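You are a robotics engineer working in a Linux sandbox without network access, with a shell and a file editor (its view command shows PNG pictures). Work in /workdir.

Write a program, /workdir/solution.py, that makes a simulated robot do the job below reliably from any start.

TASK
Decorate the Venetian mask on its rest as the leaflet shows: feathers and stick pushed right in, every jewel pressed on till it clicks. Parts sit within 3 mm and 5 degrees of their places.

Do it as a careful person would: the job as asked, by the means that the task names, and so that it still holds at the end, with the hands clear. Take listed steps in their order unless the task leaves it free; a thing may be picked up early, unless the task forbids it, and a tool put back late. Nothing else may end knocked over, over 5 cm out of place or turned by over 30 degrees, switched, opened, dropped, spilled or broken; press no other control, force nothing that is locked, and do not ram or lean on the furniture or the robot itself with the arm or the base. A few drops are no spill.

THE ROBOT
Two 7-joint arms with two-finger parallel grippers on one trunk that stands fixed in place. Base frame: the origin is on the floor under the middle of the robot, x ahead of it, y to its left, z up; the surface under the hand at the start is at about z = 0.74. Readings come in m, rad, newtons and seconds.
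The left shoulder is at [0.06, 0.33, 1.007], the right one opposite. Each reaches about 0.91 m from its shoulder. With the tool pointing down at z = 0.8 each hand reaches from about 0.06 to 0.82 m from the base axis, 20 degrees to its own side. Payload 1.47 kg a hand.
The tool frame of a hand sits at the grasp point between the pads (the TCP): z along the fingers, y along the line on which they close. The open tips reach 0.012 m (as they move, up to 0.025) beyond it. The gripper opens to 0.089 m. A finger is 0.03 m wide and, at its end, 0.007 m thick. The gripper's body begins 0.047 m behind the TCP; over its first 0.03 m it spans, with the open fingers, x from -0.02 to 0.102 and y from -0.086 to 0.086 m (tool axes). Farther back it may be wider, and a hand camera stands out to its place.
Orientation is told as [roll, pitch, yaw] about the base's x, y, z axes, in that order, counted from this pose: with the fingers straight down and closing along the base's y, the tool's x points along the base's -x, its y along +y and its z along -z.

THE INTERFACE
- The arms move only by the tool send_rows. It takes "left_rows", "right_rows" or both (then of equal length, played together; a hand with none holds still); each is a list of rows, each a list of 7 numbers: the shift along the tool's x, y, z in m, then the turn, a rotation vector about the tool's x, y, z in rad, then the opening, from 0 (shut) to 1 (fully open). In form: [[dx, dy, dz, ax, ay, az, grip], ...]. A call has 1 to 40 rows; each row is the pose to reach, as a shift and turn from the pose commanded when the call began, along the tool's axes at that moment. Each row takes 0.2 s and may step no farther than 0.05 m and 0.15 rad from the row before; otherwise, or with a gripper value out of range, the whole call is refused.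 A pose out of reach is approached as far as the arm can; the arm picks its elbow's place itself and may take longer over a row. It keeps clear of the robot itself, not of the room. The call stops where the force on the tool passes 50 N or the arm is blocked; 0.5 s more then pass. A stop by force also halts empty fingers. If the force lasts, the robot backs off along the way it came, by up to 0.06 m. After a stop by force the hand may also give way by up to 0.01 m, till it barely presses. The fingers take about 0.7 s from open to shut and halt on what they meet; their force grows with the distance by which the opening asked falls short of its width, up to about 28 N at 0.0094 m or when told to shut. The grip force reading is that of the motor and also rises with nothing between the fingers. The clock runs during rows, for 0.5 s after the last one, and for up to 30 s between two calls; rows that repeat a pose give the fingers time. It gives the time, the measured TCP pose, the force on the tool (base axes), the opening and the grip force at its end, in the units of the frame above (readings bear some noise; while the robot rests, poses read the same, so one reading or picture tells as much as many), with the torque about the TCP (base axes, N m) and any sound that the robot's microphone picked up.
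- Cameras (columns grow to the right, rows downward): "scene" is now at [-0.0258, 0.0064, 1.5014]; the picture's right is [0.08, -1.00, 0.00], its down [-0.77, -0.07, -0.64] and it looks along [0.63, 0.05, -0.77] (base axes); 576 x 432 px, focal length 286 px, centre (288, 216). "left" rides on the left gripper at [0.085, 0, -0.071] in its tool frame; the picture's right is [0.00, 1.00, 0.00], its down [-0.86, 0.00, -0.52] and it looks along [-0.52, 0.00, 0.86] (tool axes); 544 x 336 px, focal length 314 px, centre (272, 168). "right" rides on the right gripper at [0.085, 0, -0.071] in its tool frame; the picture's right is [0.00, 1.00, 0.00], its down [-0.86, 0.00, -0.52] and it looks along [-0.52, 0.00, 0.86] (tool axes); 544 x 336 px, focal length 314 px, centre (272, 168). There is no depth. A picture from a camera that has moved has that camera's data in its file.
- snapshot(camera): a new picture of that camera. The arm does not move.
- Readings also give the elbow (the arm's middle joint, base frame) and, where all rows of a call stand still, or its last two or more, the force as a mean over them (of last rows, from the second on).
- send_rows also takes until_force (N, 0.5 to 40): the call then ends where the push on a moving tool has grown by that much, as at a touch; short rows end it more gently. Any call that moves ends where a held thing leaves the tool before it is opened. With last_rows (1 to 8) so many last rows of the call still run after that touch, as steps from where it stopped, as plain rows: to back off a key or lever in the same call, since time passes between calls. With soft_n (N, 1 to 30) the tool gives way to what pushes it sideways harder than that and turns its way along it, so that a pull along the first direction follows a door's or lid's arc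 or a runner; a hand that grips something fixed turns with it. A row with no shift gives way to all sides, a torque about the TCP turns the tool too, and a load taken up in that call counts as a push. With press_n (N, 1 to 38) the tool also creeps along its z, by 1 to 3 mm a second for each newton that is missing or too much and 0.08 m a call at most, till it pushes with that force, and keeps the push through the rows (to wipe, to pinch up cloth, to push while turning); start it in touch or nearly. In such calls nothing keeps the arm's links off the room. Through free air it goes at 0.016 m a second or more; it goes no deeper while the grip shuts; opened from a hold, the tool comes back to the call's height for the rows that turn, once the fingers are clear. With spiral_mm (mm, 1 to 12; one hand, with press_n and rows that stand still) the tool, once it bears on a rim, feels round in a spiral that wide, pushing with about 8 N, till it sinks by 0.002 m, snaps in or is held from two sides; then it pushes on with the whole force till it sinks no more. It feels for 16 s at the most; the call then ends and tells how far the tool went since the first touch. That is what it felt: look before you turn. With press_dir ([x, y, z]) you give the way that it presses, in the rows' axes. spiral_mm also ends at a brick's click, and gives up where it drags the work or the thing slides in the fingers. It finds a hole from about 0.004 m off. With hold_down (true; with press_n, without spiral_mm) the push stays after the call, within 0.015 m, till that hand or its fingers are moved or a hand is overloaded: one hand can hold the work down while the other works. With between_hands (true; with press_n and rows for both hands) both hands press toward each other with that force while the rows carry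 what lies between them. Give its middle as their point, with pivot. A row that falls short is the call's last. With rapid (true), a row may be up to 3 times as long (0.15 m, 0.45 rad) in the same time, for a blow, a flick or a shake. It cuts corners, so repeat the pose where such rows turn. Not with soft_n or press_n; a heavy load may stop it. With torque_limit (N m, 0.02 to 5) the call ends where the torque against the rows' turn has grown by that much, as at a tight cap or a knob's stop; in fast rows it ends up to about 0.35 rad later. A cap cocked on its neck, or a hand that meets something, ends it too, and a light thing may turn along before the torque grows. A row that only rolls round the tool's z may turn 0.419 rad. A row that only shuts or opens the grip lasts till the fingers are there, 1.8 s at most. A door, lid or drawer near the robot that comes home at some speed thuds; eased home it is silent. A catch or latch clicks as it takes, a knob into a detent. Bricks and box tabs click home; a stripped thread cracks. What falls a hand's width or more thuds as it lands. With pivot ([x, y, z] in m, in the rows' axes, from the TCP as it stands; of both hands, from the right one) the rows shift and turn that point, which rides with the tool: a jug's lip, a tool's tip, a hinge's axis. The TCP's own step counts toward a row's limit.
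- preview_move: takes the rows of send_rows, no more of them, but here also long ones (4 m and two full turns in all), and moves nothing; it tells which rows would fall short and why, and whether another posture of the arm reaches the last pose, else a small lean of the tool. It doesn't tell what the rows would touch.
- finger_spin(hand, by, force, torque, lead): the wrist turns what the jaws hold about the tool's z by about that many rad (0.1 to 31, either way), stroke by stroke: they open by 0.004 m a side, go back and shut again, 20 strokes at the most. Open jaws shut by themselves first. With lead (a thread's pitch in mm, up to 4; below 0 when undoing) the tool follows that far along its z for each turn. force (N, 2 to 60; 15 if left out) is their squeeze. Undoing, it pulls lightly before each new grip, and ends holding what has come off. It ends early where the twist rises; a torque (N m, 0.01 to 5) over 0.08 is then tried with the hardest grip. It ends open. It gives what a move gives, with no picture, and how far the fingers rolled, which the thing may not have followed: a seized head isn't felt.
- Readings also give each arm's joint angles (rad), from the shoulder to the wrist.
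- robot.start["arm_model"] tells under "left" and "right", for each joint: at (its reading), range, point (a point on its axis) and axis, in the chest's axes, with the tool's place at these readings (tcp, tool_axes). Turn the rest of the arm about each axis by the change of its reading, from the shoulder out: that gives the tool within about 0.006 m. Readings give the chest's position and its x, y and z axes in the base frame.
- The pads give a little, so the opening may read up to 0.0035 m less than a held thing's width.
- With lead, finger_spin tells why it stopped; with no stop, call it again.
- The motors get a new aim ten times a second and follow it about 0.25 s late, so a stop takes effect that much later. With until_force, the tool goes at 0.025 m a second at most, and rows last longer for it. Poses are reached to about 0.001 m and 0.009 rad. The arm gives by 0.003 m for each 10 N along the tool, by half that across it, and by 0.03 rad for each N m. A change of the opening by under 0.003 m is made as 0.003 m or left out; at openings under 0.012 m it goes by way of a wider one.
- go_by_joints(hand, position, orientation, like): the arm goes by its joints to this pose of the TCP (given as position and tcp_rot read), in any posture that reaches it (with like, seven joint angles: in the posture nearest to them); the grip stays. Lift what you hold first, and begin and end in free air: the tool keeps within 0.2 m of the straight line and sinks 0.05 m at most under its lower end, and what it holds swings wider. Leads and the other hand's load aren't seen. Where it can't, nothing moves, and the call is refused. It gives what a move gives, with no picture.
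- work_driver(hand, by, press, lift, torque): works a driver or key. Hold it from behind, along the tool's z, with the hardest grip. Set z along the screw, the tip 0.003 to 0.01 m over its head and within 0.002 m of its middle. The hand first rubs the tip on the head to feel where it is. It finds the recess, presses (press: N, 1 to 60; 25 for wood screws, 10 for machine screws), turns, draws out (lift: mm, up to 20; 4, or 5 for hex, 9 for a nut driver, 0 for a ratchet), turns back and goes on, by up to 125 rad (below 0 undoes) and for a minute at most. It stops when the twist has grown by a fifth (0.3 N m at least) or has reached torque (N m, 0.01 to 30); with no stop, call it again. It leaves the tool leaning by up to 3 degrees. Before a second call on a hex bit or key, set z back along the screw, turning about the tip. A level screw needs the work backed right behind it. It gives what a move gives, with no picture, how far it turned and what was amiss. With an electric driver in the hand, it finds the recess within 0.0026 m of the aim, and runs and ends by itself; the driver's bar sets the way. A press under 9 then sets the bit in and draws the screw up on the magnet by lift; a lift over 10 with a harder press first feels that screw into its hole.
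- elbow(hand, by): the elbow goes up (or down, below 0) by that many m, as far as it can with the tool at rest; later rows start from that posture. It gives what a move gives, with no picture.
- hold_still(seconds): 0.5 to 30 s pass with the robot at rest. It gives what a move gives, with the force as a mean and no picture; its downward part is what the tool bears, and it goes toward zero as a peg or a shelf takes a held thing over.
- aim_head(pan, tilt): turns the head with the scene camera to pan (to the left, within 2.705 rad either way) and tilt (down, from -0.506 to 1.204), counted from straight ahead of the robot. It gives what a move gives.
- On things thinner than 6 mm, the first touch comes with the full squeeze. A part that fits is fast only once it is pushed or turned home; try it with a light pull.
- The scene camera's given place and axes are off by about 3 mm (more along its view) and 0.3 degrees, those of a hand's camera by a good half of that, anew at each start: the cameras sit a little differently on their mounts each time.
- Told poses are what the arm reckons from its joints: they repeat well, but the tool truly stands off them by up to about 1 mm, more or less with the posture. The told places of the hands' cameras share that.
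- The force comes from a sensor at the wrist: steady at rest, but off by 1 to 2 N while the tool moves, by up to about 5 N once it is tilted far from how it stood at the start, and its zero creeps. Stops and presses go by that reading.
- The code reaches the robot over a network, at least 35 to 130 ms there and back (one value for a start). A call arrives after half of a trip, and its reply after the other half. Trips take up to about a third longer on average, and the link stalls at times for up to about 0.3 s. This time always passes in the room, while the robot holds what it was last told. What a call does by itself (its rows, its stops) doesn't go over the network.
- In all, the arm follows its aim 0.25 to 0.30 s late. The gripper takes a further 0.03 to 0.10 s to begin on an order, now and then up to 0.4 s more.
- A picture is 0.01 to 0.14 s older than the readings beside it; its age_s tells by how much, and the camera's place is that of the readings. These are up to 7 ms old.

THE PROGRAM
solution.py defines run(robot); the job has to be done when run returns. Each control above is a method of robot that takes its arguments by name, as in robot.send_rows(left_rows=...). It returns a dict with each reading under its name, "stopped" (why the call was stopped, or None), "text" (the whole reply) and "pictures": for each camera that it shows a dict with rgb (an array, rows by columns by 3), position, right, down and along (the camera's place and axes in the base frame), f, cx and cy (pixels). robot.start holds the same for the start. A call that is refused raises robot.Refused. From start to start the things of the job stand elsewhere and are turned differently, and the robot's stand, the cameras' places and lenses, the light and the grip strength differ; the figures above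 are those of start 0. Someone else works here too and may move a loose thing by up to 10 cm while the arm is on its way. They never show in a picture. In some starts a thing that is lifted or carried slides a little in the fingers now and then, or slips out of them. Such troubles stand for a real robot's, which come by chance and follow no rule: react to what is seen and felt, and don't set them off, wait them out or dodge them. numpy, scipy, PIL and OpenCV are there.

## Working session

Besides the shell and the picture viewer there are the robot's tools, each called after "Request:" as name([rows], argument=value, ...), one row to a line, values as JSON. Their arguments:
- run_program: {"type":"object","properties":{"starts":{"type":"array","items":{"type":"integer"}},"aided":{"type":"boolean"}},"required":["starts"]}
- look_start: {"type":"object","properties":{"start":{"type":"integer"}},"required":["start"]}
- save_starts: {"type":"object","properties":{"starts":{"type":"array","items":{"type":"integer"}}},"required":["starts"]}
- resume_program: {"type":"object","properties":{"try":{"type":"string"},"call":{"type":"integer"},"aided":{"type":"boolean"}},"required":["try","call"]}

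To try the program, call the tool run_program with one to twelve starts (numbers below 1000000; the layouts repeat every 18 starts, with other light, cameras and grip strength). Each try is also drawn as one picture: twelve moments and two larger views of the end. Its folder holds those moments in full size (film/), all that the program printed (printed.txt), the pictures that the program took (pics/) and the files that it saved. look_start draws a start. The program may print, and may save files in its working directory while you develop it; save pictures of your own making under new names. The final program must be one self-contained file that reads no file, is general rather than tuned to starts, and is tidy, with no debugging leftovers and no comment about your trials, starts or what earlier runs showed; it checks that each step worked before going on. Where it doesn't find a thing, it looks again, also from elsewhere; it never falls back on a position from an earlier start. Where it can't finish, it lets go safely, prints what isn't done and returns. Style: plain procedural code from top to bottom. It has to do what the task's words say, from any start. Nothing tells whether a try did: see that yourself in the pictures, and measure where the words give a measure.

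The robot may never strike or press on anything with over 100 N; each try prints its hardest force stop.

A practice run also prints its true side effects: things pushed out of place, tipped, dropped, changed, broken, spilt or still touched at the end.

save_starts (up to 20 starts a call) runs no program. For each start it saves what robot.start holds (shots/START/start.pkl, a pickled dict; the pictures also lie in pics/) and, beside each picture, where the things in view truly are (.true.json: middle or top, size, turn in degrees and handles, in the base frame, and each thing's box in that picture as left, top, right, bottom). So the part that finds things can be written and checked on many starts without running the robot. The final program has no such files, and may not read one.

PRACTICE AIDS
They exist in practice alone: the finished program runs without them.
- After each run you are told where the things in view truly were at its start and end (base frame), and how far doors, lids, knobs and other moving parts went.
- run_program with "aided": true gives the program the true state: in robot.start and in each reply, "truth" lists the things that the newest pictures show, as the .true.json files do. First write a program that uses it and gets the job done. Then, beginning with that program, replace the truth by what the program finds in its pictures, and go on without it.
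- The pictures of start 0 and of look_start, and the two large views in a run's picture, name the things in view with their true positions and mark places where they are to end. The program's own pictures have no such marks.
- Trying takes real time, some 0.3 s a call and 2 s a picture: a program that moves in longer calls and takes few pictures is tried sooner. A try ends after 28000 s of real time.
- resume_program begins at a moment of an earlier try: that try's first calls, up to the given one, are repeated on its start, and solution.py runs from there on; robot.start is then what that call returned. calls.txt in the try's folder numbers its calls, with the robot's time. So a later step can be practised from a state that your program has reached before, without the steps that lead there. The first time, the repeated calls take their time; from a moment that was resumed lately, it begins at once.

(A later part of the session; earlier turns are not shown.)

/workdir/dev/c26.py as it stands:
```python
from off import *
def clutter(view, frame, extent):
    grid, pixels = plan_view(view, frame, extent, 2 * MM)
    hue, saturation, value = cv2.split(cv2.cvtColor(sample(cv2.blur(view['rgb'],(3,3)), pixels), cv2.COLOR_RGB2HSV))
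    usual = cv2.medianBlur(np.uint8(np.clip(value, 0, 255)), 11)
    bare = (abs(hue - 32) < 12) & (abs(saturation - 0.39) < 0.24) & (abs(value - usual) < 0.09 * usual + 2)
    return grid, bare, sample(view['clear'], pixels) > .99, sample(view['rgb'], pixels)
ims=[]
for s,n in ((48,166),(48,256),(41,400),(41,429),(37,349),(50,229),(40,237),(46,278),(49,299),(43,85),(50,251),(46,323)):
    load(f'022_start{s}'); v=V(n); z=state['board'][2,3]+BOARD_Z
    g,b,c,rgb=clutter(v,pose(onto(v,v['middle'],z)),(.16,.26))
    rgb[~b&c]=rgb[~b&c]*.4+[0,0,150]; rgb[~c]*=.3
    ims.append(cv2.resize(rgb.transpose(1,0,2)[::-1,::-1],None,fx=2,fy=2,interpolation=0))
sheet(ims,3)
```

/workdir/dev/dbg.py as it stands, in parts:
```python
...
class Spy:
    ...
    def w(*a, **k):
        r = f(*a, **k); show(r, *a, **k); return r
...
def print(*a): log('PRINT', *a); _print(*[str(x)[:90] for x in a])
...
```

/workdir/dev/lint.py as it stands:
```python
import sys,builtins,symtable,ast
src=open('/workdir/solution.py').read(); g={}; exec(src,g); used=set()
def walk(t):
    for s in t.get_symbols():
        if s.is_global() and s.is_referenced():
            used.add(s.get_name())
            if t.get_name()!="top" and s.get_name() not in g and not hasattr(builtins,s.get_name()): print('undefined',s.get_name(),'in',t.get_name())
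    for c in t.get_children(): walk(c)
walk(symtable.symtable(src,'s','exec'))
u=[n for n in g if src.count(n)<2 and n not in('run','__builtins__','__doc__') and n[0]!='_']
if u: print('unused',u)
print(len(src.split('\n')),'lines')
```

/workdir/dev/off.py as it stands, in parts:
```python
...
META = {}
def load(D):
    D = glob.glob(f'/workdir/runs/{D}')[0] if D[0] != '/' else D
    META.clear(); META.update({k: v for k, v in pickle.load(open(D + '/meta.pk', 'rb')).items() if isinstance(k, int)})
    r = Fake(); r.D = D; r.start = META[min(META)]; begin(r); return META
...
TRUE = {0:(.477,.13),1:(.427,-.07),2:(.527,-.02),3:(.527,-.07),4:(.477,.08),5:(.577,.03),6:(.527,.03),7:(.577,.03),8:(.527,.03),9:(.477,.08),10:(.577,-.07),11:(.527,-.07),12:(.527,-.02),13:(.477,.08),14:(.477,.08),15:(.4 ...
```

View /workdir/pics/a.png

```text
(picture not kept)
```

```bash
cd /workdir/dev; cat > c27.py <<'E'
from off import *
for D in sorted(glob.glob(f'/workdir/runs/{sys.argv[1]}*')):
    load(D); print('==',D[-2:]); M=None; last=None; o=[]
    for k,d in META.items():
        T={t['name']:t for t in d['truth'] if 'yaw' in t}
        m=[t for n,t in T.items() if 'card mask' in n]; s=[t for n,t in T.items() if 'gold stick' in n]
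        if m and s and 'stick' in d['done']:
            r=(s[0]['centre']-m[0]['centre'])*1e3; out=(r[:2]-[-103,-133])@[-.847,-.531]
            key=(round(out,1),*((m[0]['centre'][:2]-TRUE[int(D.split('start')[1])%18])*1e3).round().astype(int).tolist())
            if key!=last: o.append(f"{k}{''.join(w[0] for w in d['name'].split())}:{key[0]}({key[1]},{key[2]})")
            last=key
    print(' '.join(o))
E
python3 c27.py 022; python3 - <<'E'
import pickle
m=pickle.load(open('/workdir/runs/022_start41/meta.pk','rb')); k=max(k for k in m if isinstance(k,int))
for t in m[k]['truth']:
    if any(w in t['name'] for w in('stick','mask','rest','orange','leaflet','board')): print(t)
E
```

```text
== 37
{'name': 'orange feather', 'centre': [0.703, 0.029, 0.763], 'size': [0.029, 0.146, 0.008], 'yaw': -92.0, 'tilt': 3, 'foot_top_z': [0.755, 0.771]}
{'name': 'gold stick', 'centre': [0.469, -0.105, 0.762], 'size': [0.014, 0.152, 0.014], 'yaw': 122.0, 'tilt': 3, 'foot_top_z': [0.751, 0.773]}Traceback (most recent call last):
  File "/workdir/dev/c27.py", line 8, in <module>
    r=(s[0]['centre']-m[0]['centre'])*1e3; out=(r[:2]-[-103,-133])@[-.847,-.531]
       ~~~~~~~~~~~~~~^~~~~~~~~~~~~~~
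TypeError: unsupported operand type(s) for -: 'list' and 'list'
```

```bash
cd /workdir/dev; ls; cat mk.sh; wc -l p*.py
```

```text
a1.py
a10.py
a11.py
a12.py
a2.py
a3.py
a4.py
a5.py
a6.py
a7.py
a8.py
a9.py
b1.py
b2.py
b3.py
b4.py
b5.py
b6.py
b7.py
c0.py
c1.py
c20.py
c21.py
c22.py
c23.py
c24.py
c25.py
c26.py
c27.py
cal0.pkl
cal7.pkl
dbg.py
e1.py
e2.py
e3.py
ed.py
g1.py
jd.py
jlist.pkl
lib0.py
lint.py
maskortho.pkl
mk.sh
mont.py
off.py
ov.pkl
p1_kit.py
p2_motion.py
p3_vision.py
p4_jewelvision.py
p5_find.py
p6_parts.py
p7_jewels.py
p8_run.py
pv.sh
rs.py
st.py
sym.pkl
t1.py
t2.py
t3.py
t4.py
t5.py
t6.py
t7.py
t8.py
v0.py
x1.py
x2.py
#!/bin/sh
# mk.sh [extra files]: builds solution.py with debugging; "mk.sh final" builds it without
cd /workdir/dev
if [ "$1" = final ]; then cat p[0-9]_*.py > ../solution.py; else cat p[0-9]_*.py dbg.py "$@" > ../solution.py; fi
python3 lint.py
  170 p1_kit.py
  163 p2_motion.py
  213 p3_vision.py
  173 p4_jewelvision.py
  134 p5_find.py
  176 p6_parts.py
  231 p7_jewels.py
   31 p8_run.py
 1291 total
```

```bash
cd /workdir/dev; cat p1_kit.py p2_motion.py
```

```text
"""Decorates the Venetian mask in the leaflet's order: stick and feathers, crown and brows,
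frills and petal, then the jewels.

Every part is found by its colour and outline, first in the head camera and then in a hand
camera. The hand cameras are calibrated on the mask itself. Poses are 4 x 4 matrices in metres.
"""
import cv2
import numpy as np
from numpy.linalg import inv, norm
from scipy.spatial.transform import Rotation

MM = 0.001
DEG = np.pi / 180
UP = np.array([0.0, 0.0, 1.0])


class Trouble(Exception):
    """A step did not work out."""


# ---------------------------------------------------------------- geometry

def pose(at=(0, 0, 0), yaw=0.0, pitch=0.0, roll=0.0):
    T = np.eye(4)
    T[:3, :3] = Rotation.from_euler('xyz', [roll, pitch, yaw]).as_matrix()
    T[:3, 3] = at
    return T


def twist(x):
    """The pose for a shift x[:3] and a rotation vector x[3:6]."""
    T = np.eye(4)
    T[:3, :3] = cv2.Rodrigues(np.array(x[3:6], float))[0]
    T[:3, 3] = x[:3]
    return T


def untwist(T):
    return np.r_[T[:3, 3], Rotation.from_matrix(T[:3, :3]).as_rotvec()]


def shifted(T, by):
    T = T.copy()
    T[:3, 3] += by
    return T


def raised(T, by):
    return shifted(T, UP * by)


def apply(T, points):
    return np.asarray(points) @ T[:3, :3].T + T[:3, 3]


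def unit(v):
    return v / (norm(v, axis=-1, keepdims=True) + 1e-12)


def wrap(angle):
    return (angle + np.pi) % (2 * np.pi) - np.pi


def yaw_of(T):
    return np.arctan2(T[1, 0], T[0, 0])


def tilt_of(T):
    return np.arccos(np.clip(T[2, 2], -1, 1))


def ramp(x, zero, one):
    return np.clip((x - zero) / (one - zero), 0, 1)


def outline(text, mirror=False):
    """A polygon from 'x,y' pairs in mm; with mirror, the text gives its left half."""
    points = np.array([pair.split(',') for pair in text.split()], float) * MM
    return np.vstack([points, points[-2:0:-1] * [1, -1]]) if mirror else points


def circle(centre, radius, count=12):
    angle = np.arange(count) * 2 * np.pi / count
    return np.asarray(centre) + radius * np.c_[np.cos(angle), np.sin(angle)]


# ---------------------------------------------------------------- the kit
# The mask's frame lies in the middle of its top face: x toward the feathers, y to the left.

BOARD_Z, TABLE_Z, PLINTH = -26 * MM, -37 * MM, 8 * MM
BOARD = outline('-189,-420 151,-420 151,420 -189,420')
CARD = 4 * MM

RIM = """56.6,0 56.6,4 61.6,4 61,14.1 60.3,18.4 57.4,28.2 53.7,36.8 51.7,39.8 46.8,36.5 42.4,43
    47.4,46.4 40.2,54.9 32.4,61.9 30.4,65 29.5,67.3 29.1,71.2 29,86.3 28.1,91.8 25.4,103 22.8,110.4
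    19.3,118.2 12.8,130.1 -3.3,122 -9.6,119.1 -14.7,117.4 -26.6,114 -33.2,111.3 """
FACE = outline(RIM + """-30.7,106.7 -36.2,103.2 -42,98.6 -48,92.4 -51.6,86 -56.8,74.4 -60,63.1
    -60.3,55.8 -57.3,40.4 -56.2,29.7 -56.3,22.2 -57.6,15.6 -59.5,10.7 -62.4,5 -66.2,0""", True)
MASK = outline(RIM + '-45.2,102.8 -53.7,93.5 -61.2,77.4 -65.6,59 -61.4,23.5 -66.3,8.7 -73.8,0', True)
EYE = outline("""-14.3,89.6 -12.5,73.4 -12.5,67.1 -14.1,53.8 -15.3,48 -18.6,38 -22.7,30.7 -25.9,26.7
    -30.6,22.4 -39.1,17.4 -42,26.6 -43,31.8 -43.1,41.6 -41.4,52.3 -38.1,61.8 -32.5,71.7 -29.3,76.1
    -24.4,81.6""")
CROWN = outline("""101.7,0 96.4,4.5 88.1,10.7 83.3,13.9 80.3,15.2 77.7,16 69.6,16.4 73.1,20.9
    75.2,24.6 78.7,33.9 68.5,36.1 65.3,36.1 58.9,34.8 62.4,40.5 63.7,44.1 65.6,51.8 58.2,53.2
    55.2,53.3 45.9,51.1 50.2,59.1 53.7,69.8 46.7,69 43,68 34.8,64.6 27.5,50.2 23.4,42.8 17.9,33.6
    13.9,28.2 9.6,23.1 0.6,14.2 -7.3,7.7 -17.3,0""", True)
PETAL = outline("""68.2,0 57,10 49.3,16.3 45.9,18.5 41.6,20.4 35.5,22.2 31,23 25.7,23.1 19.3,21.8
    15.8,20.5 9.5,17.2 -2.1,9.6 -13.4,0""", True)
BROW = outline("""37.7,125.8 35,124.4 31.9,122.1 29.2,119.3 24.9,113.7 21.6,122.5 19.4,126.5 14,133.6
    12.4,123 11.7,115.1 11.5,91.9 10.1,74.9 7.3,59.2 3.4,46.8 -0.5,38.3 -7,28.4 -14.2,20.7
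    -19.2,15.8 -27.5,9.4 -40,1.4 -38,0.9 -18.2,0.9 -0.1,14.9 4.3,19.2 12.5,28.1 18.4,36.3 24.8,47.4
    32,62.1 40.8,77.2 35.6,76.4 31.8,74.4 41.5,92.8 43,97.2 45.8,108.7 39.9,106.6 37.6,105.4
    32.1,101 35.2,108.7 36.4,113.7""")
FRILL = outline("""-16.9,131.2 -24,124.4 -26,121.6 -28.2,115.5 -31.3,120 -36,124.4 -44.2,128.1
    -46.2,118.2 -46.4,113.5 -45.7,107.4 -50.8,109.4 -54.9,110.1 -61,109.6 -65.1,108.6 -62.4,98.6
    -58.5,91.2 -64.1,89.7 -66.4,88.3 -72.1,83 -65,74.6 -61.1,71.9 -53.2,68 -44.7,77.9 -37.5,85.8
    -30,92.7 -24.1,97 -11.2,104 -10.7,112.4 -11.1,118 -12.3,121.8""")

# A feather's or the stick's frame lies in the end that goes in, with x along it.
QUILL = outline('1.2,4 45,4 45,-4 1.2,-4')
VANE = outline("""44,0 44,1.5 50,4.8 56,7.4 64,10 74,12.4 85,13.9 96,14.5 106,14.3 116,13.3 126,11.2
    134,8.6 140,5.8 143.8,2.9 145.2,0""", True)
FERRULE = outline('0.5,4.5 26,4.5 26,-4.5 0.5,-4.5')
SHAFT = outline('26,4.5 143,4.5 143,-4.5 26,-4.5')
BALL = circle((149.5 * MM, 0), 7 * MM)

# The tops of the pegs.
PEGS = {name: np.array(top) * MM for name, top in {
    'upper middle': (46.8, 0, 14), 'lower middle': (18.8, 0, 14),
    'left crown': (36.8, 38, 10), 'right crown': (36.8, -38, 10),
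    'left inner brow': (10.8, 42, 10), 'right inner brow': (10.8, -42, 10),
    'left outer brow': (22.8, 91, 10), 'right outer brow': (22.8, -91, 10),
    'left cheek': (-38.2, 98, 10), 'right cheek': (-38.2, -98, 10),
    'left short': (-52.2, 82, 6), 'right short': (-52.2, -82, 6)}.items()}

# The middle of each socket's mouth, with x pointing out of it.
SOCKETS = {
    'stick': pose(np.array([-58.0, -104.7, -11.6]) * MM, -147.9 * DEG),
    'purple feather': pose(np.array([58.8, 49.25, -11.1]) * MM, 33.75 * DEG),
    'orange feather': pose(np.array([73.8, 0, -11.1]) * MM, 0),
    'teal feather': pose(np.array([58.8, -49.25, -11.1]) * MM, -33.75 * DEG)}

# Flat parts, drawn where they belong: colour, outline, pegs, layer, and the grip (x, y, heading,
# width). The grips put one pad along an edge and the other on a point opposite its middle.
FLATS = {
    'crown': ('purple', CROWN, ['upper middle', 'lower middle', 'left crown', 'right crown'], 1,
              (57, 49.5, 62, 53.1)),
    'left brow': ('yellow', BROW, ['left inner brow', 'left outer brow'], 1, (28.6, 105, 89.5, 34)),
    'right brow': ('yellow', BROW * [1, -1], ['right inner brow', 'right outer brow'], 1,
                   (28.6, -105, -89.5, 34)),
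    'left frill': ('pink', FRILL, ['left cheek', 'left short'], 1, (-51.9, 96.3, 46.5, 36.3)),
    'right frill': ('pink', FRILL * [1, -1], ['right cheek', 'right short'], 1,
                    (-51.9, -96.3, -46.5, 36.3)),
    'petal': ('pink', PETAL, ['upper middle', 'lower middle'], 2, (28.3, 0, 180, 46.2))}

# What the cameras look for: layers of (colour, height, thickness, outline, holes).
SHAPES = {'mask': [('white', 0, 0, FACE, [EYE, EYE * [1, -1]])],
          'stick': [('purple', 0, 0, SHAFT, []), ('quill', 1.5 * MM, 3 * MM, FERRULE, []),
                    ('quill', 0, 0, BALL, [])]}
SHAPES.update({name: [(colour, 0, CARD, edge, [circle(PEGS[peg][:2], 2.4 * MM) for peg in pegs])]
               for name, (colour, edge, pegs, _, _) in FLATS.items()})
SHAPES.update({colour + ' feather': [(colour, 0, 0, VANE, []), ('quill', 4 * MM, 8 * MM, QUILL, [])]
               for colour in ('purple', 'orange', 'teal')})

# The jewel for each peg, and the heading at which the fingers have room there.
JEWELS = {'upper middle': ('pearl', 180), 'lower middle': ('red', 180),
          'right crown': ('green', -90), 'left crown': ('green', 90),
          'right outer brow': ('blue', -120), 'right inner brow': ('blue', -135),
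          'left inner brow': ('blue', 135), 'left outer brow': ('blue', 120),
          'right cheek': ('teal', -90), 'left cheek': ('teal', 90)}
# ---------------------------------------------------------------- the arms

DOWN = np.diag([-1.0, 1.0, -1.0, 1.0])
SIDE = {'left': 1, 'right': -1}
OTHER = {'left': 'right', 'right': 'left'}
WIDE = 88.8 * MM
MOUNT = pose((0.085, 0, -0.071), 90 * DEG, 0, -0.5434)

state = {}
arms = {'left': {}, 'right': {}}


def tip_length(opening):
    """How far the fingertips, which swing on links, reach beyond the TCP."""
    return np.sqrt(0.055 ** 2 - (0.0355 - (WIDE - opening) / 2) ** 2) - 0.030


def tool(tips, heading, lean=0.0, opening=0.0):
    """The tool's pose with its fingertips at a point. The camera looks along the heading,
    and a lean over 0 tips the wrist that way."""
    return pose(tips, heading, lean) @ DOWN @ pose((0, 0, -tip_length(opening)))


def angles(T):
    return Rotation.from_matrix((T @ DOWN)[:3, :3]).as_euler('xyz')


def from_shoulder(hand, point):
    """Level distance and bearing of a point from that arm's shoulder."""
    dx, dy = point[0] - 0.06, point[1] - 0.33 * SIDE[hand]
    return np.hypot(dx, dy), np.arctan2(dy, dx)


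def wrist_room(hand, T):
    """How far the wrist stays from the end of its turn at this pose."""
    return abs(wrap(angles(T)[2] - from_shoulder(hand, T[:3, 3])[1]))


def read(reply):
    state['reply'] = reply
    for hand, arm in arms.items():
        roll, pitch, yaw = reply[hand + '_tcp_rot']
        arm['at'] = pose(reply[hand + '_position'] + arm['offset'], yaw, pitch, roll) @ DOWN
        arm['force'] = np.array(reply[hand + '_contact_force'])
        arm['opening'] = reply[hand + '_opening']


def track_aim(hand, asked, stopped):
    """Rows count from the commanded pose, which is not told. It lies close to the measured pose,
    but for the way by which the arm gives under a load."""
    arm = arms[hand]
    load = max(0.0, norm(arm['force']) - 1)
    slack = 0.3 * MM if stopped else 0.6 * MM + 1.2 * MM * load
    gap = np.clip((asked[:3, 3] - arm['at'][:3, 3]) * (1 if load else 0.7), -slack, slack)
    turn = untwist(inv(arm['at']) @ asked)[3:]
    turn *= min(0.9, (0.005 + 0.002 * load) / (norm(turn) + 1e-9))
    arm['aim'] = shifted(arm['at'] @ twist(np.r_[0, 0, 0, turn]), gap)


def between(hand, A, B, yaw, step):
    """Poses from A to B, turning the way round that the wrist allows; also the yaw reached."""
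    a, b = angles(A), angles(B)
    a[2] = yaw
    b[2] = yaw + wrap(b[2] - yaw)
    way = B[:3, 3] - A[:3, 3]
    middle = from_shoulder(hand, B[:3, 3])[1] + SIDE[hand] * np.pi
    if abs(b[2] - middle) > np.pi + (0.6 if abs(b[2] - a[2]) < 0.3 else 0.15):
        b[2] = middle + wrap(b[2] - middle)
    count = int(max(norm(way) / step, norm(b - a) / min(0.13, 12 * step))) + 1
    shares = np.arange(1, count + 1) / count
    return [pose(A[:3, 3] + way * s, *(a + (b - a) * s)[::-1]) @ DOWN for s in shares], b[2]


def move(hand, *targets, opening=None, step=35 * MM, rest=0, **options):
    """Moves through the targets; tells whether a touch ended the move."""
    arm = arms[hand]
    if opening is not None:
        arm['grip'] = float(np.clip(opening / WIDE, 0, 1))
    poses, yaw = [], arm['yaw']
    for A, B in zip((arm['aim'],) + targets, targets or (arm['aim'],)):
        more, yaw = between(hand, A, B, yaw, step)
        poses += more
    poses += poses[-1:] * rest
    for first in range(0, len(poses), 40):
        part = poses[first:first + 40]
        rows = [untwist(inv(arm['aim']) @ T).tolist() + [arm['grip']] for T in part]
        reply = state['robot'].send_rows(**{hand + '_rows': rows}, **options)
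        read(reply)
        track_aim(hand, part[-1], bool(reply['stopped']) or 'press_n' in options)
        note_yaw(hand)
        if reply['stopped'] and options:
            return True
        if reply['stopped']:
            raise Trouble(reply['stopped'])
        off = untwist(inv(arm['at']) @ part[-1])
        if not options and (norm(off[:3]) > 10 * MM or norm(off[3:]) > 0.06):
            raise Trouble(f'the {hand} arm fell short')
    return False


def note_yaw(hand):
    """Keeps the tool's yaw unwrapped, going by the last joint."""
    arm = arms[hand]
    last_joint = state['reply'][hand + '_joint angles'][6]
    about = from_shoulder(hand, arm['at'][:3, 3])[1] + SIDE[hand] * (np.pi + last_joint)
    arm['yaw'] = about + wrap(angles(arm['aim'])[2] - about)


def set_grip(hand, opening):
    move(hand, opening=opening, rest=1)


def feel(hand, *targets, force=2.5, step=1.2 * MM):
    """Moves slowly; tells whether something was touched."""
    return move(hand, *targets, step=step, until_force=force)


def approach(hand, T, opening=None):
    """Moves through what should be free air, ready to stop."""
    if move(hand, T, opening=opening, step=5 * MM, rest=1, until_force=5):
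        raise Trouble(f'the {hand} hand met something')


def above(T):
    return raised(T, max(0.0, state['safe z'] - T[2, 3]))


def travel(hand, T, opening=None):
    """Goes to a pose at a height that clears the mask, turning well in front of the leaflet."""
    def drawn_back(P):
        beyond = (inv(state['board']) @ P)[0, 3] - 40 * MM
        return shifted(above(P), -state['board'][:3, 0] * max(0.0, beyond))

    park(OTHER[hand])
    state['hand'], now = hand, arms[hand]['aim']
    if now[2, 3] < state['safe z'] - 2 * MM:
        move(hand, above(now), step=12 * MM)
    turns = abs(wrap(angles(T)[2] - angles(now)[2])) > 20 * DEG or wrist_room(hand, T) < 30 * DEG
    move(hand, *[drawn_back(now), drawn_back(T)] * int(turns), above(T), opening=opening, rest=1)
    if T[2, 3] < state['safe z']:
        approach(hand, T)


def park(hand):
    T = tool((0.30, 0.60 * SIDE[hand], 0.96), 110 * DEG * SIDE[hand])
    if norm(arms[hand]['at'][:3, 3] - T[:3, 3]) > 0.02:
        now = arms[hand]['aim']
        move(hand, raised(now, max(0.0, 0.90 - now[2, 3])), T)


def begin(robot):
    state.clear()
    state.update({'robot': robot, 'safe z': 0.86, 'done': [], 'overviews': {}, 'last seen': {},
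                  'work': list(SHAPES['mask']),
                  'gains': {camera: np.ones(3) for camera in ('scene', 'left', 'right')}})
    for arm in arms.values():
        arm.update(offset=np.zeros(3), grip=1.0, mount=MOUNT, taken=None)
    read(robot.start)
    for hand, arm in arms.items():
        arm['aim'] = arm['at']
        note_yaw(hand)
```

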